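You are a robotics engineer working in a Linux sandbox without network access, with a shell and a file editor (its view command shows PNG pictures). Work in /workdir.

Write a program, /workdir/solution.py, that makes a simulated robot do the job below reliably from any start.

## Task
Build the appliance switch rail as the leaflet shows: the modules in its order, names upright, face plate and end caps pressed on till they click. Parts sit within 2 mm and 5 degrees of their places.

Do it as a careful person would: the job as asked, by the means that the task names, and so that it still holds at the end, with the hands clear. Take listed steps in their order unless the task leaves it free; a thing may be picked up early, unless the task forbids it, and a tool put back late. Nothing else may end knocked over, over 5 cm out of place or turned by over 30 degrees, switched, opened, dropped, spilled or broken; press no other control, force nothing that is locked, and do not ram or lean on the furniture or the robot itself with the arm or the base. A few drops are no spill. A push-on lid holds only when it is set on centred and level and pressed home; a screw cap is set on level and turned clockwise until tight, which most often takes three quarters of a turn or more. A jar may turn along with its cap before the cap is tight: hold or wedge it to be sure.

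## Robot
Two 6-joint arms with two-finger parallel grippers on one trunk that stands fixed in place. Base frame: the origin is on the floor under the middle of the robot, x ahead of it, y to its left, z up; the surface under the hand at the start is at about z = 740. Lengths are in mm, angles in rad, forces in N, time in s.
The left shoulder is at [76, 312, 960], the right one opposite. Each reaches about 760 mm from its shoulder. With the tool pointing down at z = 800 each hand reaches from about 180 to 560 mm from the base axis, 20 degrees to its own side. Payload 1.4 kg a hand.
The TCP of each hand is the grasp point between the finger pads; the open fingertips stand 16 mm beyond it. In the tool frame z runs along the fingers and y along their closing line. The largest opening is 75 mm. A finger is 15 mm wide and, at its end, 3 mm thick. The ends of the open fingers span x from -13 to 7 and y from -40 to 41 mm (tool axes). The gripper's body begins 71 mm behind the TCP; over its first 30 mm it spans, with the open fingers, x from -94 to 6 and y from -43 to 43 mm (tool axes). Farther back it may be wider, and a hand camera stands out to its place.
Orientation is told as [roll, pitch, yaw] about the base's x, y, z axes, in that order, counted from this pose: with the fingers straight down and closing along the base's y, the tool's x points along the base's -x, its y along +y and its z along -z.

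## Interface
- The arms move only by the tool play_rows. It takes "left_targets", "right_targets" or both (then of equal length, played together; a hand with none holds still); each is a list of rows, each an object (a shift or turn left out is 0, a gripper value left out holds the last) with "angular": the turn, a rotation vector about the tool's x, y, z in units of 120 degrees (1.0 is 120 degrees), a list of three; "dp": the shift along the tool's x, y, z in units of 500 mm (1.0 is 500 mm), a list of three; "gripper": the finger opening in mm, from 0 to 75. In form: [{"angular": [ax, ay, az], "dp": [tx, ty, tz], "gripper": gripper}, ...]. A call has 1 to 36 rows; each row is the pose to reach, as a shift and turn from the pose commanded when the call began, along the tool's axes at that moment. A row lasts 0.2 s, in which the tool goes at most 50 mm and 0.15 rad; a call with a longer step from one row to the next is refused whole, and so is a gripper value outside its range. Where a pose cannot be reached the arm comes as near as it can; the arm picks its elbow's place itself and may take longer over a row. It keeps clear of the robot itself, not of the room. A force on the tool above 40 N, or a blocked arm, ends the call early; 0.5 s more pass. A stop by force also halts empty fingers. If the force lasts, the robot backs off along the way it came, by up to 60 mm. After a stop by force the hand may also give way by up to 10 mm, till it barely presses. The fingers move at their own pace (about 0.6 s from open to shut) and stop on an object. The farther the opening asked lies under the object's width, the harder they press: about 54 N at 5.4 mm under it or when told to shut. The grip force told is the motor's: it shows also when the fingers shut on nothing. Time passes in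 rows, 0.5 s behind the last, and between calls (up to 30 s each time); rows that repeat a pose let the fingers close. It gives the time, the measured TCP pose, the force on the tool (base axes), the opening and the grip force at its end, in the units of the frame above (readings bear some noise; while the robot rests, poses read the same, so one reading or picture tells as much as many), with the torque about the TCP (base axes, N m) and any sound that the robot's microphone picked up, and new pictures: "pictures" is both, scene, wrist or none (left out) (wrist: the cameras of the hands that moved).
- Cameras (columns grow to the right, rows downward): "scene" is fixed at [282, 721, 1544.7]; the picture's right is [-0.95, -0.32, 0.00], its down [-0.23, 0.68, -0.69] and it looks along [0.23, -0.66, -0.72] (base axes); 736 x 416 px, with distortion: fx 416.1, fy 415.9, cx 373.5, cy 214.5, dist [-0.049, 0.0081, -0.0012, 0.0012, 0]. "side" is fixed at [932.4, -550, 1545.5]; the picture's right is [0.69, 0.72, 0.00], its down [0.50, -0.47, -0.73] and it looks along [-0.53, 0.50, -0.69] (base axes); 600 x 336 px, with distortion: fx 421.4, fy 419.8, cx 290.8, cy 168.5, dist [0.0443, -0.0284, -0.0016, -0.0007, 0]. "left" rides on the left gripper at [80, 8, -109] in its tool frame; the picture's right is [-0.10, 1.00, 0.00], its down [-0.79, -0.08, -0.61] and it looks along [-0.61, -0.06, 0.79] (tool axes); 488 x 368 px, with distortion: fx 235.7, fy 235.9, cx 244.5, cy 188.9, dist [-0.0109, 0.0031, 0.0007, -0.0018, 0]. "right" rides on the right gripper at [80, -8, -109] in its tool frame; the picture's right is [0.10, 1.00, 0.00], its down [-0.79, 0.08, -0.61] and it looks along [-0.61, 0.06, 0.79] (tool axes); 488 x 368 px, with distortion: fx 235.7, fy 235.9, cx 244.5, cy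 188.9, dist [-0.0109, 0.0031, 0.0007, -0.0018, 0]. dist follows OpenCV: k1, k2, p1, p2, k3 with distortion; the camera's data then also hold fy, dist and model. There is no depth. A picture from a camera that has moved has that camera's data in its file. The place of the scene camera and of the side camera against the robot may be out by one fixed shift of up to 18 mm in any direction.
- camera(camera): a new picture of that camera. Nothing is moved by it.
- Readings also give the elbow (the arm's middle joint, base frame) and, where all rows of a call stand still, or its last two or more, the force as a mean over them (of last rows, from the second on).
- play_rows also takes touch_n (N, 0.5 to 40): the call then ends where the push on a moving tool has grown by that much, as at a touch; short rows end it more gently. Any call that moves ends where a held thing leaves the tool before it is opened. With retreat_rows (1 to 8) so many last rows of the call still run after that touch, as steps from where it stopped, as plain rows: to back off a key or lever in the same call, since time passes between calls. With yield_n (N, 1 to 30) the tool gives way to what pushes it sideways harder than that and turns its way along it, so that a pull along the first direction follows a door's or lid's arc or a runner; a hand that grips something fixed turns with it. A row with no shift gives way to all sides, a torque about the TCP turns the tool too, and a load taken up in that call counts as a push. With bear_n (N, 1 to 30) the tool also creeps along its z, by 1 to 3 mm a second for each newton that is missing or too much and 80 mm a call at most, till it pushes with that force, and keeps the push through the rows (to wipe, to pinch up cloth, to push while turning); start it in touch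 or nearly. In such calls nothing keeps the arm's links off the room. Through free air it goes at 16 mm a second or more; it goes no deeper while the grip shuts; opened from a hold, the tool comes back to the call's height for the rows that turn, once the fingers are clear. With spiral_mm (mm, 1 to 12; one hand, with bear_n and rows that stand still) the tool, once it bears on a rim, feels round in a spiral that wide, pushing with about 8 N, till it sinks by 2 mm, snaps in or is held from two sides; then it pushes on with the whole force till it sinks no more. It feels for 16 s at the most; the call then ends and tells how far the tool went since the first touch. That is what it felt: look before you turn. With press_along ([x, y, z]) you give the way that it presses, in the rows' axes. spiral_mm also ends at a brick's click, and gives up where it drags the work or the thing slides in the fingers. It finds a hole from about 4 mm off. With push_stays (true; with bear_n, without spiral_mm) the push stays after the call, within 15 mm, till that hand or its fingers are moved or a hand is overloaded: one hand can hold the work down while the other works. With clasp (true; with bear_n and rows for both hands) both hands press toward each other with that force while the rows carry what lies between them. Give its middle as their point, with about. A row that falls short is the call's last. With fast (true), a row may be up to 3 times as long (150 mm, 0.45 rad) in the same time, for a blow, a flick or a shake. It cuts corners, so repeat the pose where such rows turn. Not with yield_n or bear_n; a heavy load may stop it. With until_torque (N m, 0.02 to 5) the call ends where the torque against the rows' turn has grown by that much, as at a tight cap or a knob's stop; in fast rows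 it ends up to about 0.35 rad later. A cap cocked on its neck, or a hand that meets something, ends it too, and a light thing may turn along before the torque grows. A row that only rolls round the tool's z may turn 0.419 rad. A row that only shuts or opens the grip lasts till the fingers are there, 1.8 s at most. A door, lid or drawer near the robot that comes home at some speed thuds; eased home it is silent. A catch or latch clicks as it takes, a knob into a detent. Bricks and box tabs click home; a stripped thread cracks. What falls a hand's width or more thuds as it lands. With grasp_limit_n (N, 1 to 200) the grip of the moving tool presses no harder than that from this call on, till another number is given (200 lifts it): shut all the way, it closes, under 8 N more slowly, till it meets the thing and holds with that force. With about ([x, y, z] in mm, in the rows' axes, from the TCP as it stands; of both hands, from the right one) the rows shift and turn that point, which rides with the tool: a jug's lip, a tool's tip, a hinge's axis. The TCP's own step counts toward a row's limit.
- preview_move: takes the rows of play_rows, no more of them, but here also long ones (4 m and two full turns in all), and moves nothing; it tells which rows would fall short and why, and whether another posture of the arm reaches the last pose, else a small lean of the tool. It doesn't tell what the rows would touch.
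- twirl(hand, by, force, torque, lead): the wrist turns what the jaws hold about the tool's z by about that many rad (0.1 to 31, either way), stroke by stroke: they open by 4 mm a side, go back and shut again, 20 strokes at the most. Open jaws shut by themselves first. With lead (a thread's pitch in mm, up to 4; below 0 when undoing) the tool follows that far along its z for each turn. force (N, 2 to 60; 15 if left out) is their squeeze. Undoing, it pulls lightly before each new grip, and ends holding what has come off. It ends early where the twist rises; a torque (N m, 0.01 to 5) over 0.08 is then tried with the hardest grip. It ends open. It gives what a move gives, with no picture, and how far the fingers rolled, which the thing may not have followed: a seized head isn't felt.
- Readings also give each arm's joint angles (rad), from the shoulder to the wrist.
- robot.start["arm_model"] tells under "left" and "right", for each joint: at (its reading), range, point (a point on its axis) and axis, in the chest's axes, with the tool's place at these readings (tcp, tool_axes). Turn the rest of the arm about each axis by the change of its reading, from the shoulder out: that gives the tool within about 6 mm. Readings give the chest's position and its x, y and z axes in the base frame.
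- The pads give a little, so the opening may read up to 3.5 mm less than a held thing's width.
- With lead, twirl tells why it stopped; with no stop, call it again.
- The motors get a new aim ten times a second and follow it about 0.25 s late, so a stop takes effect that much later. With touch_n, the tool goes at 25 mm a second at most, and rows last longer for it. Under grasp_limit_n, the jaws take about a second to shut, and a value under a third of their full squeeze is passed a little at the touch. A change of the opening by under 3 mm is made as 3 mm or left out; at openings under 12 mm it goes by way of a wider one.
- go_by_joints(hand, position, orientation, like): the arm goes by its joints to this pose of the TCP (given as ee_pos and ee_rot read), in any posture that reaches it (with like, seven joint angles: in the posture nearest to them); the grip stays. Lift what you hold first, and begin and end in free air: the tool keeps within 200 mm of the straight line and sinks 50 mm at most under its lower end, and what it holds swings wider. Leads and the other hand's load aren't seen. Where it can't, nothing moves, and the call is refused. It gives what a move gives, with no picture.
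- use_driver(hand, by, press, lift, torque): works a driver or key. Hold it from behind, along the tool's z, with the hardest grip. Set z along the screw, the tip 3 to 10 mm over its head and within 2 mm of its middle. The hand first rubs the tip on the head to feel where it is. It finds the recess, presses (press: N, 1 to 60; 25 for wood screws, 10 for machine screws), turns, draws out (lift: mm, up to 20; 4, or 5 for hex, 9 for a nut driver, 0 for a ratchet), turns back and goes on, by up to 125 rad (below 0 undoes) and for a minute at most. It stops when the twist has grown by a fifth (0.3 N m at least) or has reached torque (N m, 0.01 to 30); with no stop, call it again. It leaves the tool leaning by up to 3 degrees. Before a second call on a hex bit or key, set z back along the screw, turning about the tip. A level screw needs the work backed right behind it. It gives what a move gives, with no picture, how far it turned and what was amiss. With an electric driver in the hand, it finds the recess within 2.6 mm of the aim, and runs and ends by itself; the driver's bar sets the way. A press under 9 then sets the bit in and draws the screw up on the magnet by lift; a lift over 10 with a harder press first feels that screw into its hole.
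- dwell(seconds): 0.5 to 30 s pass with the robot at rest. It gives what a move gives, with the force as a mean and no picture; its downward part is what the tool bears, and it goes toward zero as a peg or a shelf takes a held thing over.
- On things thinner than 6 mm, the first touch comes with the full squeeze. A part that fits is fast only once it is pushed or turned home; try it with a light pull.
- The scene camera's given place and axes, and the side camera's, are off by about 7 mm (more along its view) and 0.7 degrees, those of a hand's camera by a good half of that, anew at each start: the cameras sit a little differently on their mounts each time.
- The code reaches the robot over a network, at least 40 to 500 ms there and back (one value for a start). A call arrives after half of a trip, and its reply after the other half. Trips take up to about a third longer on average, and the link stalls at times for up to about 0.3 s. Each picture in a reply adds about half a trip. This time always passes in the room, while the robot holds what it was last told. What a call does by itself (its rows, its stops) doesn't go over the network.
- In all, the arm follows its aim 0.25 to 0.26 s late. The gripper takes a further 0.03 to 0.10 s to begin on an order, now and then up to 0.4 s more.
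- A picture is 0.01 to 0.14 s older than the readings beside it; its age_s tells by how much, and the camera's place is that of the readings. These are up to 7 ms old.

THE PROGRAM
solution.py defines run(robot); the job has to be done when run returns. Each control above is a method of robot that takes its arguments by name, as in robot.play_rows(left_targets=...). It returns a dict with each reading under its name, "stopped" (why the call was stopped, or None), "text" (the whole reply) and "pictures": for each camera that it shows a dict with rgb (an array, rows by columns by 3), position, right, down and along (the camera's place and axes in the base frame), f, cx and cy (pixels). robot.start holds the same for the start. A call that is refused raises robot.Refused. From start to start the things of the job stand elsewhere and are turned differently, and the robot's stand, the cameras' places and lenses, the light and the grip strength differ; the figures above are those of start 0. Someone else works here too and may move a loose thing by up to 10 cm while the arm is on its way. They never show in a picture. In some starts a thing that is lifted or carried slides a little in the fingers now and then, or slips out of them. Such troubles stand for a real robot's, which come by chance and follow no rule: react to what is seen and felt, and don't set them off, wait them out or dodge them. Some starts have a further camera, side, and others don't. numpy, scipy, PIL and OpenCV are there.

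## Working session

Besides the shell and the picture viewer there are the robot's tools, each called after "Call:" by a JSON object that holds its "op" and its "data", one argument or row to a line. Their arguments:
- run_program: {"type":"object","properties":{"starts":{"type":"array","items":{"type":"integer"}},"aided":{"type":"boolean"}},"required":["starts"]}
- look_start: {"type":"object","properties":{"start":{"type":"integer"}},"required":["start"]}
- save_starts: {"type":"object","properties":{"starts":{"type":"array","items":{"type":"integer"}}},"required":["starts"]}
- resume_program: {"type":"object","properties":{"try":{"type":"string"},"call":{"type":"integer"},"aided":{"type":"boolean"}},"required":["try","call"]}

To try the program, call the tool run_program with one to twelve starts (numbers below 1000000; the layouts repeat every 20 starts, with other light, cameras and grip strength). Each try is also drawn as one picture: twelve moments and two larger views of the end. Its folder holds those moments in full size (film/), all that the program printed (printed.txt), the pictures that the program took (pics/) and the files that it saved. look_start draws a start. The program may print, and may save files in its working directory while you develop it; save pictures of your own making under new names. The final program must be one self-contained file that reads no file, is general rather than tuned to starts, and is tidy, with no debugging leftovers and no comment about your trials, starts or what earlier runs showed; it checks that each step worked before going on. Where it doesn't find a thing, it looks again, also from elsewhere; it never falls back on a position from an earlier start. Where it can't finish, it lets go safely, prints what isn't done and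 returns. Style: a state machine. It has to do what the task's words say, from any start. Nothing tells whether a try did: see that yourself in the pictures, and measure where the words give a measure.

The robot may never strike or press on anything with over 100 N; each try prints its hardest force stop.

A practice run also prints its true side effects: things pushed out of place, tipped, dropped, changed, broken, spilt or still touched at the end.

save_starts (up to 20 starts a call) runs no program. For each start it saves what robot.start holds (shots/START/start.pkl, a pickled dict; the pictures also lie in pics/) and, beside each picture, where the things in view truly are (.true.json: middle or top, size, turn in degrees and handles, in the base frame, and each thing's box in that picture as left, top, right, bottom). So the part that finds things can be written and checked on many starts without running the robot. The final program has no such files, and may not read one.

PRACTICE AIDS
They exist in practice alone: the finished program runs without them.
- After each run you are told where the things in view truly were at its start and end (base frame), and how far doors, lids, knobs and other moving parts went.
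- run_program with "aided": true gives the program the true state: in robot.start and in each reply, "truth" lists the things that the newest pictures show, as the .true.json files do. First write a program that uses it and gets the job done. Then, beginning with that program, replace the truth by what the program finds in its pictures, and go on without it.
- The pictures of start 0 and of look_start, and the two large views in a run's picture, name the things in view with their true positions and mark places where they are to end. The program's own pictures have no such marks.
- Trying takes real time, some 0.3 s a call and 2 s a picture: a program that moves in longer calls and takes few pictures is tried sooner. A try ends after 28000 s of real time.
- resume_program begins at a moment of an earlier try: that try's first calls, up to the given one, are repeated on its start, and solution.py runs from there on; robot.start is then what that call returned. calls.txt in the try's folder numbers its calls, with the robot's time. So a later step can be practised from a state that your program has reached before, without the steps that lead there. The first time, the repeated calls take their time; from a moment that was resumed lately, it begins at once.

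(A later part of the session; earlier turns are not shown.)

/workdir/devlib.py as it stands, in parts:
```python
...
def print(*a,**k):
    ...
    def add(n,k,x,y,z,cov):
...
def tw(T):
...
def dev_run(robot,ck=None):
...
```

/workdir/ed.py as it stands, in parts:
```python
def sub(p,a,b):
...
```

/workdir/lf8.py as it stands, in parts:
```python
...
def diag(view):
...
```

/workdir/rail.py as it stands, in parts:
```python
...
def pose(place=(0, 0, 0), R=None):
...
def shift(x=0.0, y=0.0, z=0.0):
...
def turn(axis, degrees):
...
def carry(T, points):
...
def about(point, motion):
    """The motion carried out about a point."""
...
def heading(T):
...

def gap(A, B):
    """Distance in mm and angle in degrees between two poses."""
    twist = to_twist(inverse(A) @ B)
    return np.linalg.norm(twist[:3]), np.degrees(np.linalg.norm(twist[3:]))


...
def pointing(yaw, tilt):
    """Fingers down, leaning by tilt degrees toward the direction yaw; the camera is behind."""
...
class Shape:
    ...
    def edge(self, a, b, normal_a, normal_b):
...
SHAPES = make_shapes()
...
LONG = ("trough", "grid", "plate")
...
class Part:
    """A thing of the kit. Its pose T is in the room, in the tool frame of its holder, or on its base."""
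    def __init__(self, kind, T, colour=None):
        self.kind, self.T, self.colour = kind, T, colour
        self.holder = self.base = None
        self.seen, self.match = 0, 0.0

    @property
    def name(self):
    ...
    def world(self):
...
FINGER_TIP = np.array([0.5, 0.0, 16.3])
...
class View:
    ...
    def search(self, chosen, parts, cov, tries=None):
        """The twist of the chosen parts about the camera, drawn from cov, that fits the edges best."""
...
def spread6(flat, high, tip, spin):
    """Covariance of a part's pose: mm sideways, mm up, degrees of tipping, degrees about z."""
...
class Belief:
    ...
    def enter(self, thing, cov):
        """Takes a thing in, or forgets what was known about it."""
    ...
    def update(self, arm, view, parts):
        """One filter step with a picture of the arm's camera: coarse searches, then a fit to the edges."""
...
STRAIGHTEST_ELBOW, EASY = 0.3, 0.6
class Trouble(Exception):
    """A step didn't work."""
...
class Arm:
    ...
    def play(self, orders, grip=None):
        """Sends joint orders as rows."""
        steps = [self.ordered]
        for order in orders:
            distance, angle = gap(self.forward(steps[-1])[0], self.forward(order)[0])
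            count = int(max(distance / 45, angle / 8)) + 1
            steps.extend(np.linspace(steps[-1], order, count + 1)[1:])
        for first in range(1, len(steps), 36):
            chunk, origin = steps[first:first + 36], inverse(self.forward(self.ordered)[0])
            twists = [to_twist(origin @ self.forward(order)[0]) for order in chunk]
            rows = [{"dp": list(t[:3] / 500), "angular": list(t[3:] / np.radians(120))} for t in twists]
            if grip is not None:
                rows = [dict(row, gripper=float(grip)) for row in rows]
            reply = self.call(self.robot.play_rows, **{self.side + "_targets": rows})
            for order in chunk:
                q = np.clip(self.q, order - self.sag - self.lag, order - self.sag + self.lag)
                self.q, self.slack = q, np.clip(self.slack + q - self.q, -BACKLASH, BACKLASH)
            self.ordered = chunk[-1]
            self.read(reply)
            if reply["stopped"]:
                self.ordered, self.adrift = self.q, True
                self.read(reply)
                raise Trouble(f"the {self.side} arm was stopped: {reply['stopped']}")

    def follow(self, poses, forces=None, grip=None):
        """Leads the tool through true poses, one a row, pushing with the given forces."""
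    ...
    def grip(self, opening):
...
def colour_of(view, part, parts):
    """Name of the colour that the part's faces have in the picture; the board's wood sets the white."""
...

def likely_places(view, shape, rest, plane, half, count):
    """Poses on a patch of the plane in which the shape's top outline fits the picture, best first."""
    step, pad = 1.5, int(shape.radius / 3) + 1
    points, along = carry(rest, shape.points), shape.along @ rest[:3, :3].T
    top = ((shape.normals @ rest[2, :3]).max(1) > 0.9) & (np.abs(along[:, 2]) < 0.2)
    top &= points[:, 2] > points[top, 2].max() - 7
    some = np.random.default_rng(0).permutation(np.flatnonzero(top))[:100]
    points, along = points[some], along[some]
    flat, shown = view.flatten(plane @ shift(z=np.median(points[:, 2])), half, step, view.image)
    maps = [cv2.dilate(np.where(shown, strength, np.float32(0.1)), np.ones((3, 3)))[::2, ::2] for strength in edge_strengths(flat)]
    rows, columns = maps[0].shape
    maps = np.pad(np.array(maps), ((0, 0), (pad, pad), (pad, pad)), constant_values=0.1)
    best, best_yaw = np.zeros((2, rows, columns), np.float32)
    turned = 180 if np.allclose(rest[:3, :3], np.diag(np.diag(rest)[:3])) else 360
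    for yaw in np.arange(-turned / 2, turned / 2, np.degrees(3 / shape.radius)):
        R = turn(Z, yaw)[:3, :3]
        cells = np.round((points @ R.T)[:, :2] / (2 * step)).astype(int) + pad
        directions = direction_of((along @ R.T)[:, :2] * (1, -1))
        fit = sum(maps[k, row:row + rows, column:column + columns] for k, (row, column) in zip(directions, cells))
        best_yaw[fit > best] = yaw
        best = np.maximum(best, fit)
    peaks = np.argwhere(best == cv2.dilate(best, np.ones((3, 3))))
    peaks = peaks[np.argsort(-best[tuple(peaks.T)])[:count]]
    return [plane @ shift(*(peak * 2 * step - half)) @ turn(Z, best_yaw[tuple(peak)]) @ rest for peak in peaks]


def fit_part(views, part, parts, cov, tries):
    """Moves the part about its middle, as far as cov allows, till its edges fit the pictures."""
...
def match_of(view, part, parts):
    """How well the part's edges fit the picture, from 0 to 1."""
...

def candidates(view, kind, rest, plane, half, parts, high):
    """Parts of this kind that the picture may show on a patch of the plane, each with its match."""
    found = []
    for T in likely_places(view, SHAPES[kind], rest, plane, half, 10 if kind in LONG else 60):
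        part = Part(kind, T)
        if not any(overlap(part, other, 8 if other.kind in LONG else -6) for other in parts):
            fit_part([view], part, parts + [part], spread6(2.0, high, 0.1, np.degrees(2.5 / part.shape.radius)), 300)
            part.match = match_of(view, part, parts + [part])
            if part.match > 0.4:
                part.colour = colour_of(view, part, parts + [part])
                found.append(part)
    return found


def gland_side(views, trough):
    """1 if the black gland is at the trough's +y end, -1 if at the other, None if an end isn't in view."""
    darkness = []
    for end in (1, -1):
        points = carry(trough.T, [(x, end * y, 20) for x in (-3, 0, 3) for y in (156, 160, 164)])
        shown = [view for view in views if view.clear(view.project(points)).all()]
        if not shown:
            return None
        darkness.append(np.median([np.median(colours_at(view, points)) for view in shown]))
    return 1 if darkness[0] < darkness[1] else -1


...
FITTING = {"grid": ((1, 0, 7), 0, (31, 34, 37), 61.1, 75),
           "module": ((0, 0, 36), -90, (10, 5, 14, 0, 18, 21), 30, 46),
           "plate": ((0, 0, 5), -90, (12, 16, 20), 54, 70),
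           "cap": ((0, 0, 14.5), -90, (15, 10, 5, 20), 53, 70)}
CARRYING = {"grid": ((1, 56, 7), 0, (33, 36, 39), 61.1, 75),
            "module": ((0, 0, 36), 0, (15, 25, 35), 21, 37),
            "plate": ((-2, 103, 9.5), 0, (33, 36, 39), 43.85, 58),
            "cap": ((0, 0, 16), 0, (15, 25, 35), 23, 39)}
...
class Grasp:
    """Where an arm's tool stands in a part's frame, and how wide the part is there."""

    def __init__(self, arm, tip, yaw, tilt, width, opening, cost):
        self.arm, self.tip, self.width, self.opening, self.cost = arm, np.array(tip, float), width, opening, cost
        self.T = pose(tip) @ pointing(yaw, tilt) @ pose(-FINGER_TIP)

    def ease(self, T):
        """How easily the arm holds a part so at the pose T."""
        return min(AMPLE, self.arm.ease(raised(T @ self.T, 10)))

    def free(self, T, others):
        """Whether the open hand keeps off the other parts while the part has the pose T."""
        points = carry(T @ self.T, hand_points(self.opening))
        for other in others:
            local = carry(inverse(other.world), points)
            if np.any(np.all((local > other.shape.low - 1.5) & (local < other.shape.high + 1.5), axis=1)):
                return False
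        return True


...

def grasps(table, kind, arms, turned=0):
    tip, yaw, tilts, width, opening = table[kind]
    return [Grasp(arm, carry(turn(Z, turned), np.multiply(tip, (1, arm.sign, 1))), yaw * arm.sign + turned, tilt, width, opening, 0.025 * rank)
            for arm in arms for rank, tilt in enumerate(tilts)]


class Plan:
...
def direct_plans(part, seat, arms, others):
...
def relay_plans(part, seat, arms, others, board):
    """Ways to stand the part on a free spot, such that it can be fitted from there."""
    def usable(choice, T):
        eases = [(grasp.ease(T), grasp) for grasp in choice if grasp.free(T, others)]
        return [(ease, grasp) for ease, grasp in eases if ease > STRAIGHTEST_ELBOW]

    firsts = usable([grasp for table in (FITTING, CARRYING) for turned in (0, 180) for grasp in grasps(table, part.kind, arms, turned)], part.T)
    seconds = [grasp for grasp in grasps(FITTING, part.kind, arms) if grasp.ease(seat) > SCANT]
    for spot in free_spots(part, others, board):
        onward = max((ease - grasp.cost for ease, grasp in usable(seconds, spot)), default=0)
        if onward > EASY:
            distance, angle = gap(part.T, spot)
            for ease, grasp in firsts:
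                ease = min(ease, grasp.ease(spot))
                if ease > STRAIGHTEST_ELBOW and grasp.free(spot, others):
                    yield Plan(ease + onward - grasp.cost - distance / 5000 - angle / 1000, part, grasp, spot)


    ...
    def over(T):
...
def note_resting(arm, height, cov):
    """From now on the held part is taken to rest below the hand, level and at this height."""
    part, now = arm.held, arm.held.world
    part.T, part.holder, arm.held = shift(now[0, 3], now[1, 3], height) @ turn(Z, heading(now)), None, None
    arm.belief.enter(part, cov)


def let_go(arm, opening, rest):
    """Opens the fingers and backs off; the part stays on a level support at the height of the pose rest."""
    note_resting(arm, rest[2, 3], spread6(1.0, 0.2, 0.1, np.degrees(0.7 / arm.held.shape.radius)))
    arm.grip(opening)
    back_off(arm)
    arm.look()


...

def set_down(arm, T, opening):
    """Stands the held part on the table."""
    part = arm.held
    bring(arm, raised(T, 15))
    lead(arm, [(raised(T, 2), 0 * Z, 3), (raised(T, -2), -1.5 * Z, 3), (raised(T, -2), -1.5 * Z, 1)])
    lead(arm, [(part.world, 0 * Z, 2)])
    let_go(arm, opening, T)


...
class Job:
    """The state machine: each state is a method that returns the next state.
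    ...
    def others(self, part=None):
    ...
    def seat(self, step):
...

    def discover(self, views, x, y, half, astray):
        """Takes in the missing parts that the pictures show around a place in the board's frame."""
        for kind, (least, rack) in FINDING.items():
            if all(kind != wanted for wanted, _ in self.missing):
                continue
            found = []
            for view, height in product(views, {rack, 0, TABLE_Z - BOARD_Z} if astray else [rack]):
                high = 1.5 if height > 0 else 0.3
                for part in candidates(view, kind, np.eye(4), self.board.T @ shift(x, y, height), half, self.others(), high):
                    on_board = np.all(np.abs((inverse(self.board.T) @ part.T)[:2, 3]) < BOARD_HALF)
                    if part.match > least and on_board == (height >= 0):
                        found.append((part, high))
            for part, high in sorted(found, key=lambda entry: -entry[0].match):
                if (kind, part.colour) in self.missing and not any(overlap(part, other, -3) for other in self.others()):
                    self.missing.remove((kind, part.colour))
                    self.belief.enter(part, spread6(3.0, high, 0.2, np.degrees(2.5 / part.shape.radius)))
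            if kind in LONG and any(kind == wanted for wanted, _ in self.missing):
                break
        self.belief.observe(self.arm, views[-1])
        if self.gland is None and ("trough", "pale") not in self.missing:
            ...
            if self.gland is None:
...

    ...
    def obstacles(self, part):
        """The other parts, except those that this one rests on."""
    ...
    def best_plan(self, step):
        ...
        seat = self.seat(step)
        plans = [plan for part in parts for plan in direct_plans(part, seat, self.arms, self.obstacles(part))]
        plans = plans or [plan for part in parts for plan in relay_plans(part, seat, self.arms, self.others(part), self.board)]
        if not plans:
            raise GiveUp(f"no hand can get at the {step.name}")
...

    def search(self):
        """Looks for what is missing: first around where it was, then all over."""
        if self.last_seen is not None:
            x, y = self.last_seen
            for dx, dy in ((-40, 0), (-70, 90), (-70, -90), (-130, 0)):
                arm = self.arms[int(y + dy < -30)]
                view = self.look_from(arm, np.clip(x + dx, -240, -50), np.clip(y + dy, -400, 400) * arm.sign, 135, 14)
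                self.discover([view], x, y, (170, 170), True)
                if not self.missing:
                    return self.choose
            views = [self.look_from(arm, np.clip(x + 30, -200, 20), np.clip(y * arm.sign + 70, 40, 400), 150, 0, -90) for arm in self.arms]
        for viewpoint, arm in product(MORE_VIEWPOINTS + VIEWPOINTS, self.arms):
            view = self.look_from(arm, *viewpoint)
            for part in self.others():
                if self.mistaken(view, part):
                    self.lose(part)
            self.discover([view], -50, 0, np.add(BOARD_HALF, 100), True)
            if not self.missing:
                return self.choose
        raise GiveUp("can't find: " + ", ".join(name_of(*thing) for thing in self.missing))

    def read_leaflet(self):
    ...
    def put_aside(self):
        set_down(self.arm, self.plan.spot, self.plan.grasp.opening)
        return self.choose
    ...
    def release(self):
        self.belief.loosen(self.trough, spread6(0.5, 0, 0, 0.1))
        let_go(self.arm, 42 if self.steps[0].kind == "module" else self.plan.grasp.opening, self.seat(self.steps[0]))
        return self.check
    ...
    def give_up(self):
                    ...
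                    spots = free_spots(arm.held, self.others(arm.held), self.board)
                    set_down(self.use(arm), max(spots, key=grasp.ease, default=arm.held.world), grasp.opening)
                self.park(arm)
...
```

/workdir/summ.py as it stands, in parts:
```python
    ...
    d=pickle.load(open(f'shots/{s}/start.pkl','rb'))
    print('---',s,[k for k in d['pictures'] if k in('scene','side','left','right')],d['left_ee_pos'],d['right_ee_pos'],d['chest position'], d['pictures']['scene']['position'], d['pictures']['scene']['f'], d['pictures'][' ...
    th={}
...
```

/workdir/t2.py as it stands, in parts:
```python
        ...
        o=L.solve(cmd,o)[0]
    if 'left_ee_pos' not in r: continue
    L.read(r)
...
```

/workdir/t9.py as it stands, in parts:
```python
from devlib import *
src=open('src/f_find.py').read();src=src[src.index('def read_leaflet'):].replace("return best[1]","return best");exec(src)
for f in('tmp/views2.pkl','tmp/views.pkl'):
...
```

```bash
cd /workdir && cat ed.py && cat > e50.py <<'E'
from ed import sub
sub('a_geom.py','''def gap(A, B):''','''def lean_of(T):
    """By how many degrees a pose is tipped about its own y axis."""
    return np.degrees(np.arctan2(-T[2, 0], T[2, 2]))


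def gap(A, B):''')
sub('b_kit.py','''        self.seen, self.match = 0, 0.0

''','''        self.seen, self.match, self.askew = 0, 0.0, False

''')
sub('f_find.py','''def gland_side(views, trough):''','''def find_askew(views, kind, colour, plane, parts):
    """A long part that leans on others or lies on them, or None. The last two pictures look along it."""
    shape, found = SHAPES[kind], []
    wide = np.diag(np.r_[5, 4, 6, np.radians([3, 9, 1.5])] ** 2)
    for view, height in product(views[-2:], (5, 17, 29, 41)):
        for T, lean in product(likely_places(view, shape, plane @ shift(z=height), (130, 130), 3), (-25, 0, 25)):
            part = Part(kind, T @ about(shape.high * Z, turn(Y, lean)), colour)
            fit_part(views, part, [part], wide, 800)
            fit_part(views, part, parts + [part], wide / 8, 400)
            part.match = np.mean(sorted(match_of(view, part, parts + [part]) for view in views)[-3:])
            if part.match > 0.72 and sum(colour_of(view, part, parts + [part]) == colour for view in views) >= 2:
                found.append(part)
    return max(found, key=lambda part: part.match, default=None)


def gland_side(views, trough):''')
# the resting attitude is always upright
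sub('f_find.py','''def likely_places(view, shape, rest, plane, half, count):''','''def likely_places(view, shape, plane, half, count):''')
sub('f_find.py','''    points, along = carry(rest, shape.points), shape.along @ rest[:3, :3].T
    top = ((shape.normals @ rest[2, :3]).max(1) > 0.9) & (np.abs(along[:, 2]) < 0.2)
    top &= points[:, 2] > points[top, 2].max() - 7
    some = np.random.default_rng(0).permutation(np.flatnonzero(top))[:100]
    points, along = points[some], along[some]
''','''    top = (shape.normals[..., 2].max(1) > 0.9) & (shape.points[:, 2] > shape.high[2] - 7)
    some = np.random.default_rng(0).permutation(np.flatnonzero(top))[:100]
    points, along = shape.points[some], shape.along[some]
''')
sub('f_find.py','''    turned = 180 if np.allclose(rest[:3, :3], np.diag(np.diag(rest)[:3])) else 360
    for yaw in np.arange(-turned / 2, turned / 2, np.degrees(3 / shape.radius)):''','''    for yaw in np.arange(-90, 90, np.degrees(3 / shape.radius)):''')
sub('f_find.py',''' @ turn(Z, best_yaw[tuple(peak)]) @ rest for peak in peaks]''',''' @ turn(Z, best_yaw[tuple(peak)]) for peak in peaks]''')
sub('f_find.py','''def candidates(view, kind, rest, plane, half, parts, high):''','''def candidates(view, kind, plane, half, parts, high):''')
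sub('f_find.py','''likely_places(view, SHAPES[kind], rest, plane, half,''','''likely_places(view, SHAPES[kind], plane, half,''')
sub('i_job.py','''candidates(view, kind, np.eye(4), self.board.T''','''candidates(view, kind, self.board.T''')

sub('g_plan.py','''    """Where an arm's tool stands in a part's frame, and how wide the part is there."""

    def __init__(self, arm, tip, yaw, tilt, width, opening, cost):
        self.arm, self.tip, self.width, self.opening, self.cost = arm, np.array(tip, float), width, opening, cost
        self.T = pose(tip) @ pointing(yaw, tilt) @ pose(-FINGER_TIP)
''','''    """Where an arm's tool stands in the frame of a part that leans by some degrees, and how wide the part is there."""

    def __init__(self, arm, tip, yaw, tilt, lean, width, opening, cost):
        self.arm, self.lean, self.width, self.opening, self.cost = arm, lean, width, opening, cost
        self.tip = tip + (0.25 * lean, 0, 0)
        self.T = pose(self.tip) @ turn(Y, -lean) @ pointing(yaw, tilt) @ pose(-FINGER_TIP)

    def landing(self, part, spot):
        """The pose in which the part is let go on a spot: leaning as it was gripped, on its lower edge."""
        return spot @ about((np.sign(self.lean) * part.shape.high[0], 0, 0), turn(Y, self.lean))
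''')
sub('g_plan.py','''def grasps(table, kind, arms, turned=0):
    tip, yaw, tilts, width, opening = table[kind]
    return [Grasp(arm, carry(turn(Z, turned), np.multiply(tip, (1, arm.sign, 1))), yaw * arm.sign + turned, tilt, width, opening, 0.025 * rank)
            for arm in arms for rank, tilt in enumerate(tilts)]
''','''def grasps(table, kind, arms, turned=0, lean=0):
    tip, yaw, tilts, width, opening = table[kind]
    return [Grasp(arm, carry(turn(Z, turned), np.multiply(tip, (1, arm.sign, 1))), yaw * arm.sign + turned, tilt, lean,
                  width, opening, 0.025 * rank) for arm in arms for rank, tilt in enumerate(tilts)]
''')
sub('g_plan.py','''    firsts = usable([grasp for table in (FITTING, CARRYING) for turned in (0, 180) for grasp in grasps(table, part.kind, arms, turned)], part.T)
''','''    tables, lean = ([CARRYING], lean_of(part.T)) if part.askew else ([FITTING, CARRYING], 0)
    firsts = usable([grasp for table, turned in product(tables, (0, 180)) for grasp in grasps(table, part.kind, arms, turned, lean)], part.T)
''')
sub('g_plan.py','''                ease = min(ease, grasp.ease(spot))
                if ease > STRAIGHTEST_ELBOW and grasp.free(spot, others):''','''                landing = grasp.landing(part, spot)
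                ease = min(ease, grasp.ease(landing))
                if ease > STRAIGHTEST_ELBOW and grasp.free(landing, others):''')

sub('h_hand.py','''    part.T, part.holder, arm.held = shift(now[0, 3], now[1, 3], height) @ turn(Z, heading(now)), None, None
''','''    part.T = shift(now[0, 3], now[1, 3], height) @ turn(Z, heading(now))
    part.holder, part.askew, arm.held = None, False, None
''')
sub('h_hand.py','''def let_go(arm, opening, rest):
    """Opens the fingers and backs off; the part stays on a level support at the height of the pose rest."""
    note_resting(arm, rest[2, 3], spread6(1.0, 0.2, 0.1, np.degrees(0.7 / arm.held.shape.radius)))
''','''def let_go(arm, opening, height):
    """Opens the fingers and backs off; the part stays on a level support at this height."""
    flat = 4.0 if arm.held.askew else 1.0
    note_resting(arm, height, spread6(flat, 0.2, 0.1, np.degrees(0.7 * flat / arm.held.shape.radius)))
''')
sub('h_hand.py','''def set_down(arm, T, opening):
    """Stands the held part on the table."""
    part = arm.held
    bring''','''def set_down(arm, spot, grasp):
    """Stands the held part on the table."""
    part = arm.held
    T = grasp.landing(part, spot)
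    bring''')
sub('h_hand.py','''    let_go(arm, opening, T)''','''    let_go(arm, grasp.opening, spot[2, 3])''')
sub('i_job.py','''set_down(self.arm, self.plan.spot, self.plan.grasp.opening)''','''set_down(self.arm, self.plan.spot, self.plan.grasp)''')
sub('i_job.py','''default=arm.held.world), grasp.opening)''','''default=arm.held.world), grasp)''')
sub('i_job.py','''else self.plan.grasp.opening, self.seat(self.steps[0]))''','''else self.plan.grasp.opening, self.seat(self.steps[0])[2, 3])''')
sub('i_job.py','''        plans = [plan for part in parts for plan in direct_plans(part, seat, self.arms, self.obstacles(part))]
        plans = plans or [plan for part in parts for plan in relay_plans(part, seat, self.arms, self.others(part), self.board)]
''','''        plans = [plan for part in parts if not part.askew for plan in direct_plans(part, seat, self.arms, self.obstacles(part))]
        plans = plans or [plan for part in parts for plan in relay_plans(part, seat, self.arms, self.obstacles(part), self.board)]
''')
sub('i_job.py','''    def search(self):
        """Looks for what is missing: first around where it was, then all over."""
        if self.last_seen is not None:
            x, y = self.last_seen
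            for dx, dy in ((-40, 0), (-70, 90), (-70, -90), (-130, 0)):
                arm = self.arms[int(y + dy < -30)]
                view = self.look_from(arm, np.clip(x + dx, -240, -50), np.clip(y + dy, -400, 400) * arm.sign, 135, 14)
                self.discover([view], x, y, (170, 170), True)
                if not self.missing:
                    return self.choose
            views = [self.look_from(arm, np.clip(x + 30, -200, 20), np.clip(y * arm.sign + 70, 40, 400), 150, 0, -90) for arm in self.arms]
        for viewpoint''','''    def search(self):
        """Looks for what is missing around the place where it was last seen."""
        if self.last_seen is None:
            return self.search_all_over
        (x, y), views = self.last_seen, []
        for dx, dy in ((-40, 0), (-70, 90), (-70, -90), (-130, 0)):
            arm = self.arms[int(y + dy < -30)]
            views.append(self.look_from(arm, np.clip(x + dx, -240, -50), np.clip(y + dy, -400, 400) * arm.sign, 135, 14))
            self.discover(views[-1:], x, y, (170, 170), True)
            if not self.missing:
                return self.choose
        for kind, colour in [thing for thing in self.missing if thing[0] in ("grid", "plate")]:
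            ends = [self.look_from(arm, np.clip(x + 30, -200, 20), np.clip(y * arm.sign + 70, 40, 400), 150, 0, -90) for arm in self.arms]
            part = find_askew(views + ends, kind, colour, self.board.T @ shift(x, y), self.others())
            if part:
                part.askew = True
                self.take_in(part, spread6(2, 2, 1.5, 1))
        return self.search_all_over if self.missing else self.choose

    def search_all_over(self):
        for viewpoint''')
sub('i_job.py','''                    self.missing.remove((kind, part.colour))
                    self.belief.enter(part, spread6(3.0''','''                    self.take_in(part, spread6(3.0''')
sub('i_job.py','''    def discover(self, views''','''    def take_in(self, part, cov):
        self.missing.remove((part.kind, part.colour))
        self.belief.enter(part, cov)

    def discover(self, views''')
E
python e50.py && ./build.sh && python -c "
from rail import *
for k,s in SHAPES.items():
    if k=='board':continue
    a=(s.normals[...,2].max(1)>0.9)&(np.abs(s.along[:,2])<.2);a&=s.points[:,2]>s.points[a,2].max()-7
    b=(s.normals[...,2].max(1)>0.9)&(s.points[:,2]>s.high[2]-7);print(k,(a==b).all())"
cat > droplib.py <<'E'
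"""practice only: lets go of a part on purpose in mid-carry"""
from devlib import *
import devlib,rail
class Enough(Exception):pass
D=dict(want=None,rng=None,n=0,views=[])
_bring=rail.bring
def bring(arm,T):
    part=arm.held;spec=D['want'](part,D['rng'])
    if spec is None:return _bring(arm,T)
    lo,hi=spec;follow=arm.follow
    def cut(poses,forces=None,grip=None):
        del arm.follow
        top=min(hi,len(poses)-3)
        k=int(D['rng'].integers(min(lo,top),top+1));w=min(75,arm.opening+D['rng'].choice([4,6,10]))
        poses=list(poses[:k+3]);play=arm.robot.play_rows
        def rows(**kw):
            key=arm.side+'_targets';r=kw[key];i=len(r)-min(3,len(r)-1)
            kw[key]=[dict(x,gripper=float(w if j>=i else 0)) for j,x in enumerate(r)]
            return play(**kw)
        arm.robot.play_rows=rows
        try:arm.follow(poses)
        except Trouble:pass
        finally:del arm.robot.play_rows
        arm.grip(0);D['n']+=1;D['views']=[]
        print(f'   DROPPED {part.name} row {k} w {w:.0f}')
        raise Trouble('dropped on purpose')
    arm.follow=cut
    return _bring(arm,T)
rail.bring=bring
_lf=Job.look_from
def look_from(s,*a):
    v=_lf(s,*a)
    if D['n'] and s.missing and len(D['views'])<6:
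        D['views'].append(v)
        names={'plate':'plate','grid':'grid','cap':'cap'}
        k,c=s.missing[0];key=names.get(k) or ('fuse' if c=='pale' else c)
        tr=[t for t in s.robot.last.get('truth') or [] if key in t['name']]
        if tr:D['truth']=tr
        if len(D['views'])==1:print('   TRUTH',[(t['centre'],t['yaw']+90,t['tilt']) for t in tr])
        parts=[(p.kind,p.colour,p.world.copy()) for p in s.belief.parts]
        vs=[dict(rgb=x.rgb,focal=x.focal,centre=x.centre,dist=x.dist,T=x.T,mask=x.mask,wood=x.wood_tint) for x in D['views']]
        pickle.dump(dict(views=vs,parts=parts,missing=list(s.missing),last=s.last_seen,truth=D.get('truth')),open(f'drop{D["n"]:02d}.pkl','wb'))
    return v
Job.look_from=look_from
_fa=rail.find_askew
def fa(views,kind,colour,plane,parts):
    p=_fa(views,kind,colour,plane,parts)
    print('   ASKEW',p and (tw(p.T@pose(p.shape.centre)),round(p.match,2)));return p
rail.find_askew=fa
def drop_run(robot,want,ck=None):
    D.update(want=want,rng=np.random.default_rng(int(abs(robot.start['left_ee_pos'][0])*1000+abs(robot.start['right_ee_pos'][1])*77)))
    try:dev_run(robot,ck)
    except Enough:print('ENOUGH')
E
cat > solution.py <<'E'
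import sys;sys.path.insert(0,'/workdir')
from droplib import *
def run(robot):
    done=set()
    def want(part,rng):
        if part.kind not in LONG: raise Enough
        if part.kind in done:return None
        done.add(part.kind)
        return (5,9) if part.kind=="plate" else (5,6)
    drop_run(robot,want)
E
cat > dl.sh <<'E'
for d in runs/$1_*; do echo "== $d"; grep -E "DROPPED|TRUTH|ASKEW|plan |TROUBLE|STOPPED|ENOUGH|give_up|after|final" $d/log.txt | grep -v "on purpose" | sed 's/cpu.*//; s/merit/m/; s/cost [0-9.]*//; s/  */ /g' | cut -c1-130; grep -E "Giving|Traceback|Error" $d/printed.txt; done
E
chmod +x dl.sh
```

```text
def sub(p,a,b):
    p='/workdir/src/'+p;s=open(p).read();assert s.count(a)==1,(p,a,s.count(a));open(p,'w').write(s.replace(a,b))
trough True
grid True
plate True
module True
cap True
```

Call:
{"op": "run_program", "data": {
  "starts": [2000,2001,2003,2005,2006,2009],
  "aided": true
}}

```text
start 2000: the program ran to its end; ended at 279 s after 136 calls; force stops 0; side effects: rail hob is still touched; picture: runs/043_start2000/film.png
truly, at the start (base frame, mm): module grid middle [571.0, 45.0, 768.0], turned -90.0 degrees; red hob module middle [493.0, -225.0, 774.0], turned -90.0 degrees; white fuse module middle [493.0, 250.0, 774.0], turned -90.0 degrees; blue fridge module middle [568.0, 415.0, 774.0], turned -90.0 degrees; white fuse module middle [493.0, 380.0, 774.0], turned -90.0 degrees; yellow hood module middle [493.0, 315.0, 774.0], turned -90.0 degrees; white fuse module middle [568.0, -325.0, 774.0], turned -90.0 degrees; green washer module middle [493.0, -160.0, 774.0], turned -90.0 degrees; white fuse module middle [493.0, -290.0, 774.0], turned -90.0 degrees; face plate middle [656.0, 45.0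, 767.0], turned -90.0 degrees; end cap middle [493.0, 445.0, 766.0], turned -90.0 degrees; end cap middle [493.0, -355.0, 766.0], turned -90.0 degrees; aluminium trough middle [484.0, 56.0, 769.0], turned -90.0 degrees; switch kit board middle [568.0, 45.0, 751.0], turned -90.0 degrees
truly, at the end (base frame, mm): module grid middle [484.0, 46.0, 786.0], turned -90.0 degrees; red hob module middle [493.0, -225.0, 774.0], turned -90.0 degrees; white fuse module middle [493.0, 250.0, 774.0], turned -90.0 degrees; blue fridge module middle [568.0, 415.0, 774.0], turned -90.0 degrees; white fuse module middle [493.0, 380.0, 774.0], turned -90.0 degrees; yellow hood module middle [493.0, 315.0, 774.0], turned -90.0 degrees; white fuse module middle [568.0, -325.0, 774.0], turned -90.0 degrees; green washer module middle [493.0, -160.0, 774.0], turned -90.0 degrees; white fuse module middle [493.0, -290.0, 774.0], turned -90.0 degrees; face plate middle [390.0, 214.0, 747.0], turned -90.0 degrees; end cap middle [493.0, 445.0, 766.0], turned -90.0 degrees; end cap middle [493.0, -355.0, 766.0], turned -90.0 degrees; aluminium trough middle [484.0, 56.0, 769.0], turned -90.0 degrees; switch kit board middle [568.0, 45.0, 751.0], turned -90.0 degrees
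truly, parts that move: laser bracket slides from 0 (shut) to 160 (open) mm: -0 at the start, -0 to -0 on the way, -0 at the end
Setback: dropped on purpose
Setback: dropped on purpose
Setback: the grid isn't where it was

start 2001: the program ran to its end; ended at 290 s after 134 calls; force stops 0; side effects: rail hob is still touched; picture: runs/043_start2001/film.png
truly, at the start (base frame, mm): module grid middle [571.0, 45.0, 768.0], turned -90.0 degrees; red hob module middle [493.0, -225.0, 774.0], turned -90.0 degrees; white fuse module middle [493.0, 250.0, 774.0], turned -90.0 degrees; blue fridge module middle [568.0, 415.0, 774.0], turned -90.0 degrees; white fuse module middle [493.0, 380.0, 774.0], turned -90.0 degrees; yellow hood module middle [493.0, 315.0, 774.0], turned -90.0 degrees; white fuse module middle [568.0, -325.0, 774.0], turned -90.0 degrees; green washer module middle [493.0, -160.0, 774.0], turned -90.0 degrees; white fuse module middle [493.0, -290.0, 774.0], turned -90.0 degrees; face plate middle [656.0, 45.0, 767.0], turned -90.0 degrees; end cap middle [493.0, 445.0, 766.0], turned -90.0 degrees; end cap middle [493.0, -355.0, 766.0], turned -90.0 degrees; aluminium trough middle [484.0, 56.0, 769.0], turned -90.0 degrees; switch kit board middle [568.0, 45.0, 751.0], turned -90.0 degrees
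truly, at the end (base frame, mm): module grid middle [484.0, 46.0, 786.0], turned -90.0 degrees; red hob module middle [493.0, -225.0, 774.0], turned -90.0 degrees; white fuse module middle [493.0, 250.0, 774.0], turned -90.0 degrees; blue fridge module middle [568.0, 415.0, 774.0], turned -90.0 degrees; white fuse module middle [493.0, 380.0, 774.0], turned -90.0 degrees; yellow hood module middle [493.0, 315.0, 774.0], turned -90.0 degrees; white fuse module middle [568.0, -325.0, 774.0], turned -90.0 degrees; green washer module middle [493.0, -160.0, 774.0], turned -90.0 degrees; white fuse module middle [493.0, -290.0, 774.0], turned -90.0 degrees; face plate middle [386.0, 216.0, 747.0], turned -90.0 degrees; end cap middle [493.0, 445.0, 766.0], turned -90.0 degrees; end cap middle [493.0, -355.0, 766.0], turned -90.0 degrees; aluminium trough middle [484.0, 56.0, 769.0], turned -90.0 degrees; switch kit board middle [568.0, 45.0, 751.0], turned -90.0 degrees; switch rail leaflet middle [813.0, -9.0, 873.0], turned -89.0 degrees
truly, parts that move: laser bracket slides from 0 (shut) to 160 (open) mm: -0 at the start, -0 to -0 on the way, -0 at the end
Setback: dropped on purpose
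Setback: dropped on purpose
Setback: the grid isn't where it was

start 2003: the program ran to its end; ended at 203 s after 104 calls; force stops 0; side effects: rail hob is still touched; picture: runs/043_start2003/film.png
truly, at the start (base frame, mm): module grid middle [571.0, 45.0, 768.0], turned -90.0 degrees; red hob module middle [493.0, -225.0, 774.0], turned -90.0 degrees; white fuse module middle [493.0, 250.0, 774.0], turned -90.0 degrees; blue fridge module middle [568.0, 415.0, 774.0], turned -90.0 degrees; white fuse module middle [493.0, 380.0, 774.0], turned -90.0 degrees; yellow hood module middle [493.0, 315.0, 774.0], turned -90.0 degrees; white fuse module middle [568.0, -325.0, 774.0], turned -90.0 degrees; green washer module middle [493.0, -160.0, 774.0], turned -90.0 degrees; white fuse module middle [493.0, -290.0, 774.0], turned -90.0 degrees; face plate middle [656.0, 45.0, 767.0], turned -90.0 degrees; end cap middle [493.0, 445.0, 766.0], turned -90.0 degrees; end cap middle [493.0, -355.0, 766.0], turned -90.0 degrees; aluminium trough middle [484.0, 56.0, 769.0], turned -90.0 degrees; switch kit board middle [568.0, 45.0, 751.0], turned -90.0 degrees
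truly, at the end (base frame, mm): module grid middle [485.0, 46.0, 786.0], turned -90.0 degrees; red hob module middle [492.0, -225.0, 774.0], turned -90.0 degrees; white fuse module middle [493.0, 250.0, 774.0], turned -90.0 degrees; blue fridge module middle [568.0, 415.0, 774.0], turned -90.0 degrees; white fuse module middle [493.0, 380.0, 774.0], turned -90.0 degrees; yellow hood module middle [493.0, 315.0, 774.0], turned -90.0 degrees; white fuse module middle [568.0, -325.0, 774.0], turned -90.0 degrees; green washer module middle [493.0, -160.0, 774.0], turned -90.0 degrees; white fuse module middle [493.0, -290.0, 774.0], turned -90.0 degrees; face plate middle [385.0, 212.0, 747.0], turned -89.0 degrees; end cap middle [493.0, 445.0, 766.0], turned -90.0 degrees; end cap middle [493.0, -355.0, 766.0], turned -90.0 degrees; aluminium trough middle [484.0, 56.0, 769.0], turned -90.0 degrees; switch kit board middle [568.0, 45.0, 751.0], turned -90.0 degrees
truly, parts that move: laser bracket slides from 0 (shut) to 160 (open) mm: -0 at the start, -0 to -0 on the way, -0 at the end
Setback: dropped on purpose
Setback: dropped on purpose

start 2005: the program ran to its end; ended at 273 s after 132 calls; force stops 0; side effects: rail hob is still touched; picture: runs/043_start2005/film.png
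truly, at the start (base frame, mm): module grid middle [571.0, 45.0, 768.0], turned -90.0 degrees; red hob module middle [493.0, -225.0, 774.0], turned -90.0 degrees; white fuse module middle [493.0, 250.0, 774.0], turned -90.0 degrees; blue fridge module middle [568.0, 415.0, 774.0], turned -90.0 degrees; white fuse module middle [493.0, 380.0, 774.0], turned -90.0 degrees; yellow hood module middle [493.0, 315.0, 774.0], turned -90.0 degrees; white fuse module middle [568.0, -325.0, 774.0], turned -90.0 degrees; green washer module middle [493.0, -160.0, 774.0], turned -90.0 degrees; white fuse module middle [493.0, -290.0, 774.0], turned -90.0 degrees; face plate middle [656.0, 45.0, 767.0], turned -90.0 degrees; end cap middle [493.0, 445.0, 766.0], turned -90.0 degrees; end cap middle [493.0, -355.0, 766.0], turned -90.0 degrees; aluminium trough middle [484.0, 56.0, 769.0], turned -90.0 degrees; switch kit board middle [568.0, 45.0, 751.0], turned -90.0 degrees
truly, at the end (base frame, mm): module grid middle [484.0, 46.0, 786.0], turned -90.0 degrees; red hob module middle [493.0, -225.0, 774.0], turned -90.0 degrees; white fuse module middle [493.0, 250.0, 774.0], turned -90.0 degrees; blue fridge module middle [568.0, 415.0, 774.0], turned -90.0 degrees; white fuse module middle [493.0, 380.0, 774.0], turned -90.0 degrees; yellow hood module middle [493.0, 315.0, 774.0], turned -90.0 degrees; white fuse module middle [568.0, -325.0, 774.0], turned -90.0 degrees; green washer module middle [493.0, -160.0, 774.0], turned -90.0 degrees; white fuse module middle [493.0, -290.0, 774.0], turned -90.0 degrees; face plate middle [387.0, 214.0, 747.0], turned -90.0 degrees; end cap middle [493.0, 445.0, 766.0], turned -90.0 degrees; end cap middle [493.0, -355.0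, 766.0], turned -90.0 degrees; aluminium trough middle [484.0, 56.0, 769.0], turned -90.0 degrees; switch kit board middle [568.0, 45.0, 751.0], turned -90.0 degrees; switch rail leaflet middle [859.0, 27.0, 873.0], turned -91.0 degrees
truly, parts that move: laser bracket slides from 0 (shut) to 160 (open) mm: -0 at the start, -0 to -0 on the way, -0 at the end
Setback: dropped on purpose
Setback: dropped on purpose
Setback: the grid isn't where it was

start 2006: the program ran to its end; ended at 288 s after 137 calls; force stops 0; side effects: none; picture: runs/043_start2006/film.png
truly, at the start (base frame, mm): module grid middle [571.0, 45.0, 768.0], turned -90.0 degrees; red hob module middle [493.0, -225.0, 774.0], turned -90.0 degrees; white fuse module middle [493.0, 250.0, 774.0], turned -90.0 degrees; blue fridge module middle [568.0, 415.0, 774.0], turned -90.0 degrees; white fuse module middle [493.0, 380.0, 774.0], turned -90.0 degrees; yellow hood module middle [493.0, 315.0, 774.0], turned -90.0 degrees; white fuse module middle [568.0, -325.0, 774.0], turned -90.0 degrees; green washer module middle [493.0, -160.0, 774.0], turned -90.0 degrees; white fuse module middle [493.0, -290.0, 774.0], turned -90.0 degrees; face plate middle [656.0, 45.0, 767.0], turned -90.0 degrees; end cap middle [493.0, 445.0, 766.0], turned -90.0 degrees; end cap middle [493.0, -355.0, 766.0], turned -90.0 degrees; aluminium trough middle [484.0, 56.0, 769.0], turned -90.0 degrees; switch kit board middle [568.0, 45.0, 751.0], turned -90.0 degrees
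truly, at the end (base frame, mm): module grid middle [524.0, 44.0, 778.0], turned -90.0 degrees; red hob module middle [493.0, -225.0, 774.0], turned -90.0 degrees; white fuse module middle [493.0, 250.0, 774.0], turned -90.0 degrees; blue fridge module middle [568.0, 415.0, 774.0], turned -90.0 degrees; white fuse module middle [493.0, 380.0, 774.0], turned -90.0 degrees; yellow hood module middle [493.0, 315.0, 774.0], turned -90.0 degrees; white fuse module middle [568.0, -325.0, 774.0], turned -90.0 degrees; green washer module middle [493.0, -160.0, 774.0], turned -90.0 degrees; white fuse module middle [493.0, -290.0, 774.0], turned -90.0 degrees; face plate middle [387.0, 214.0, 747.0], turned -90.0 degrees; end cap middle [493.0, 445.0, 766.0], turned -90.0 degrees; end cap middle [493.0, -355.0, 766.0], turned -90.0 degrees; aluminium trough middle [484.0, 55.0, 769.0], turned -90.0 degrees; switch kit board middle [568.0, 45.0, 751.0], turned -90.0 degrees
truly, parts that move: laser bracket slides from 0 (shut) to 160 (open) mm: -0 at the start, -0 to -0 on the way, -0 at the end; laser pole crank turns from 0 (shut) to 2880 (open) degrees: -0 at the start, -0 to -0 on the way, -0 at the end
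Setback: dropped on purpose
Setback: dropped on purpose
Setback: the grid isn't where it was
Giving up: can't find: grid
Not done: grid, red module, blue module, yellow module, green module, fuse, fuse, fuse, fuse, face plate, end cap, end cap

start 2009: the program ran to its end; ended at 217 s after 90 calls; force stops 0; side effects: none; picture: runs/043_start2009/film.png
truly, at the start (base frame, mm): module grid middle [571.0, 45.0, 768.0], turned -90.0 degrees; red hob module middle [493.0, -225.0, 774.0], turned -90.0 degrees; white fuse module middle [493.0, 250.0, 774.0], turned -90.0 degrees; blue fridge module middle [568.0, 415.0, 774.0], turned -90.0 degrees; white fuse module middle [493.0, 380.0, 774.0], turned -90.0 degrees; yellow hood module middle [493.0, 315.0, 774.0], turned -90.0 degrees; white fuse module middle [568.0, -325.0, 774.0], turned -90.0 degrees; green washer module middle [493.0, -160.0, 774.0], turned -90.0 degrees; white fuse module middle [493.0, -290.0, 774.0], turned -90.0 degrees; face plate middle [656.0, 45.0, 767.0], turned -90.0 degrees; end cap middle [493.0, 445.0, 766.0], turned -90.0 degrees; end cap middle [493.0, -355.0, 766.0], turned -90.0 degrees; aluminium trough middle [484.0, 56.0, 769.0], turned -90.0 degrees; switch kit board middle [568.0, 45.0, 751.0], turned -90.0 degrees
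truly, at the end (base frame, mm): module grid middle [573.0, 45.0, 768.0], turned -92.0 degrees; red hob module middle [493.0, -225.0, 774.0], turned -90.0 degrees; white fuse module middle [490.0, 250.0, 774.0], turned -89.0 degrees; blue fridge module middle [568.0, 415.0, 774.0], turned -90.0 degrees; white fuse module middle [493.0, 380.0, 774.0], turned -90.0 degrees; yellow hood module middle [493.0, 315.0, 774.0], turned -90.0 degrees; white fuse module middle [568.0, -325.0, 774.0], turned -90.0 degrees; green washer module middle [493.0, -160.0, 774.0], turned -90.0 degrees; white fuse module middle [493.0, -290.0, 774.0], turned -90.0 degrees; face plate middle [545.0, 134.0, 777.0], turned -93.0 degrees; end cap middle [493.0, 445.0, 766.0], turned -90.0 degrees; end cap middle [493.0, -355.0, 766.0], turned -90.0 degrees; aluminium trough middle [484.0, 55.0, 769.0], turned -90.0 degrees; switch kit board middle [568.0, 45.0, 751.0], turned -90.0 degrees
truly, parts that move: laser bracket slides from 0 (shut) to 160 (open) mm: -0 at the start, -0 to -0 on the way, -0 at the end; laser pole crank turns from 0 (shut) to 2880 (open) degrees: -0 at the start, -0 to -0 on the way, -0 at the end
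Setback: dropped on purpose
Giving up: can't find: face plate
Not done: grid, red module, blue module, yellow module, green module, fuse, fuse, fuse, fuse, face plate, end cap, end cap
```

```bash
cd /workdir && ./dl.sh 043
```

```text
== runs/043_start2000
 plan face plate left m 1.61 at [656.6 44.9 759.9 0. 0. -0. ] [390. 215. 740. 0. 0. 0.] 
 DROPPED face plate row 5 w 48
 TRUTH [([621.0, 61.0, 767.0], 0.0, 0)]
 ASKEW (array([637.5, 58. , 767.1, 0.4, -1.1, 0.9]), np.float64(0.9))
 plan face plate left m 1.64 at [621.6 60.6 760.9 0.4 -1.1 -0.1] [390. 215. 740. 0. 0. 0.] 
 plan grid left m 0.85 at [568.2 44.3 761.1 0. -0.2 0.3] 
 DROPPED grid row 5 w 66
 plan grid left m 0.85 at [481.3 38.4 782.8 0. -0. 0.1] 
 TROUBLE the grid isn't where it was
 TRUTH [([536.0, 46.0, 768.0], 0.0, 0)]
 ASKEW (array([552.6, 42.1, 768.7, -0.2, 2.7, 0.8]), np.float64(0.89))
 plan grid left m 1.65 at [535.9 46.2 761.5 -0.1 2.7 -0.2] [ 390. -125. 740. 0. 0. 0.] 
 plan grid left m 0.85 at [ 394.2 -123. 740.7 0. -0.1 0.5] 
 after [ 0.4 0.3 0.1 -0. 0.1 -0. ] 730 0.99
 plan red module right m 1.66 at [ 492.9 -226.4 752.8 -0. -0. 0.9] [390. -75. 740. 0. 0. 0.] 
ENOUGH
== runs/043_start2001
 plan face plate left m 1.64 at [656.2 44.3 759.8 -0. 0. -0.1] [390. 215. 740. 0. 0. 0.] 
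 DROPPED face plate row 6 w 48
 TRUTH [([603.0, 86.0, 775.0], 0.0, 18)]
 ASKEW (array([600.2, 80.2, 774.5, -0.3, 19.5, -0.4]), np.float64(0.75))
 plan face plate left m 1.63 at [600.9 85.1 768.6 -0.3 19.5 -0.4] [390. 215. 740. 0. 0. 0.] 
 plan grid left m 0.85 at [566.1 43.5 760.2 0.1 -0.3 -0.1] 
 DROPPED grid row 5 w 66
 plan grid left m 0.85 at [480. 38.3 782.9 0. -0. 0.2] 
 TROUBLE the grid isn't where it was
 TRUTH [([534.0, 42.0, 780.0], 0.0, 35)]
 ASKEW (array([530.9, 36.2, 780.3, 0.3, 35.8, 0.5]), np.float64(0.79))
 plan grid left m 1.62 at [529.3 41.2 774.5 0.3 35.7 0.5] [ 390. -125. 740. 0. 0. 0.] 
 plan grid left m 0.85 at [ 405.4 -123.4 740.6 0. -0. -0.7] 
 after [0. 0.6 0. 0. 0.1 0. ] 730 0.99
 plan red module right m 1.66 at [ 493.5 -227.7 752.3 -0.1 -0.1 0.6] [390. -75. 740. 0. 0. 0.] 
ENOUGH
== runs/043_start2003
 plan face plate left m 1.61 at [655.9 44.8 760.2 0.1 -0.1 -0.2] [390. 215. 740. 0. 0. 0.] 
 DROPPED face plate row 7 w 46
 TRUTH [([548.0, 104.0, 772.0], -1.0, 29)]
 ASKEW (array([540.4, 97.9, 772.2, 0.3, -30.3, -0.8]), np.float64(0.77))
 plan face plate left m 1.63 at [551.8 102.9 766.7 0.3 -30.3 -0.8] [390. 215. 740. 0. 0. 0.] 
 plan grid left m 0.85 at [571. 44.1 760.1 0. -0.2 -0. ] 
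 DROPPED grid row 6 w 66
 plan grid left m 0.85 at [479.4 38.5 782. 0. 0. 0. ] 
 after [ 0.2 0.2 0. 0.1 -0.1 0.1] 720 1.0
 plan red module right m 1.66 at [ 493. -227.8 752.2 -0.1 0. 1.7] [390. -75. 740. 0. 0. 0.] 
ENOUGH
== runs/043_start2005
 plan face plate left m 1.61 at [655.3 45. 760.8 -0.1 0. -0.2] [390. 215. 740. 0. 0. 0.] 
 DROPPED face plate row 7 w 53
 TRUTH [([565.0, 101.0, 777.0], 1.0, 15)]
 ASKEW (array([567.4, 81.1, 776.9, -0.6, -15.1, 0.2]), np.float64(0.89))
 plan face plate left m 1.64 at [567.1 101. 770.7 -0.6 -15.1 0.2] [390. 215. 740. 0. 0. 0.] 
 plan grid left m 0.85 at [562.7 40.3 760.7 0.1 0. 1.4] 
 DROPPED grid row 5 w 66
 plan grid left m 0.85 at [480.1 39.5 782.8 0. -0. 0.3] 
 TROUBLE the grid isn't where it was
 TRUTH [([535.0, 46.0, 780.0], 0.0, 33)]
 ASKEW (array([536.3, 25.7, 781. , -0.1, 34.5, -0.4]), np.float64(0.84))
 plan grid left m 1.62 at [529.9 45.7 775.1 -0.1 34.5 -0.4] [ 390. -125. 740. 0. 0. 0.] 
 plan grid left m 0.85 at [ 396. -125.9 740.7 0. -0.1 0.1] 
 after [0.3 0.2 0.2 0.1 0.1 0.1] 728 0.99
 plan red module right m 1.66 at [ 493.2 -226.7 752.6 -0.2 -0.2 1.3] [390. -75. 740. 0. 0. 0.] 
ENOUGH
== runs/043_start2006
 plan face plate left m 1.59 at [655.8 44.9 760.4 -0. -0.1 -0.2] [390. 215. 740. 0. 0. 0.] 
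 DROPPED face plate row 5 w 49
 TRUTH [([629.0, 60.0, 767.0], 0.0, 0)]
 ASKEW (array([600.5, 45.7, 766.5, 0.1, -0.4, 0.5]), np.float64(0.89))
 plan face plate left m 1.64 at [629.4 58.9 760.1 0.1 -0.4 -0.5] [390. 215. 740. 0. 0. 0.] 
 plan grid left m 0.85 at [571.2 44.2 760.5 -0. 0. -0. ] 
 DROPPED grid row 5 w 64
 plan grid left m 0.85 at [480.9 40. 782.7 0. -0. 0.2] 
 TROUBLE the grid isn't where it was
 TRUTH [([524.0, 44.0, 778.0], 0.0, 62)]
 ASKEW None
## give_up call 136 t=None grid
Giving up: can't find: grid
== runs/043_start2009
 plan face plate left m 1.59 at [656.1 44.1 760.2 0.1 -0. 0.1] [390. 215. 740. 0. 0. 0.] 
 DROPPED face plate row 9 w 52
 TRUTH [([545.0, 134.0, 777.0], -3.0, 134)]
 ASKEW None
## give_up call 89 t=None grid
Giving up: can't find: face plate
```

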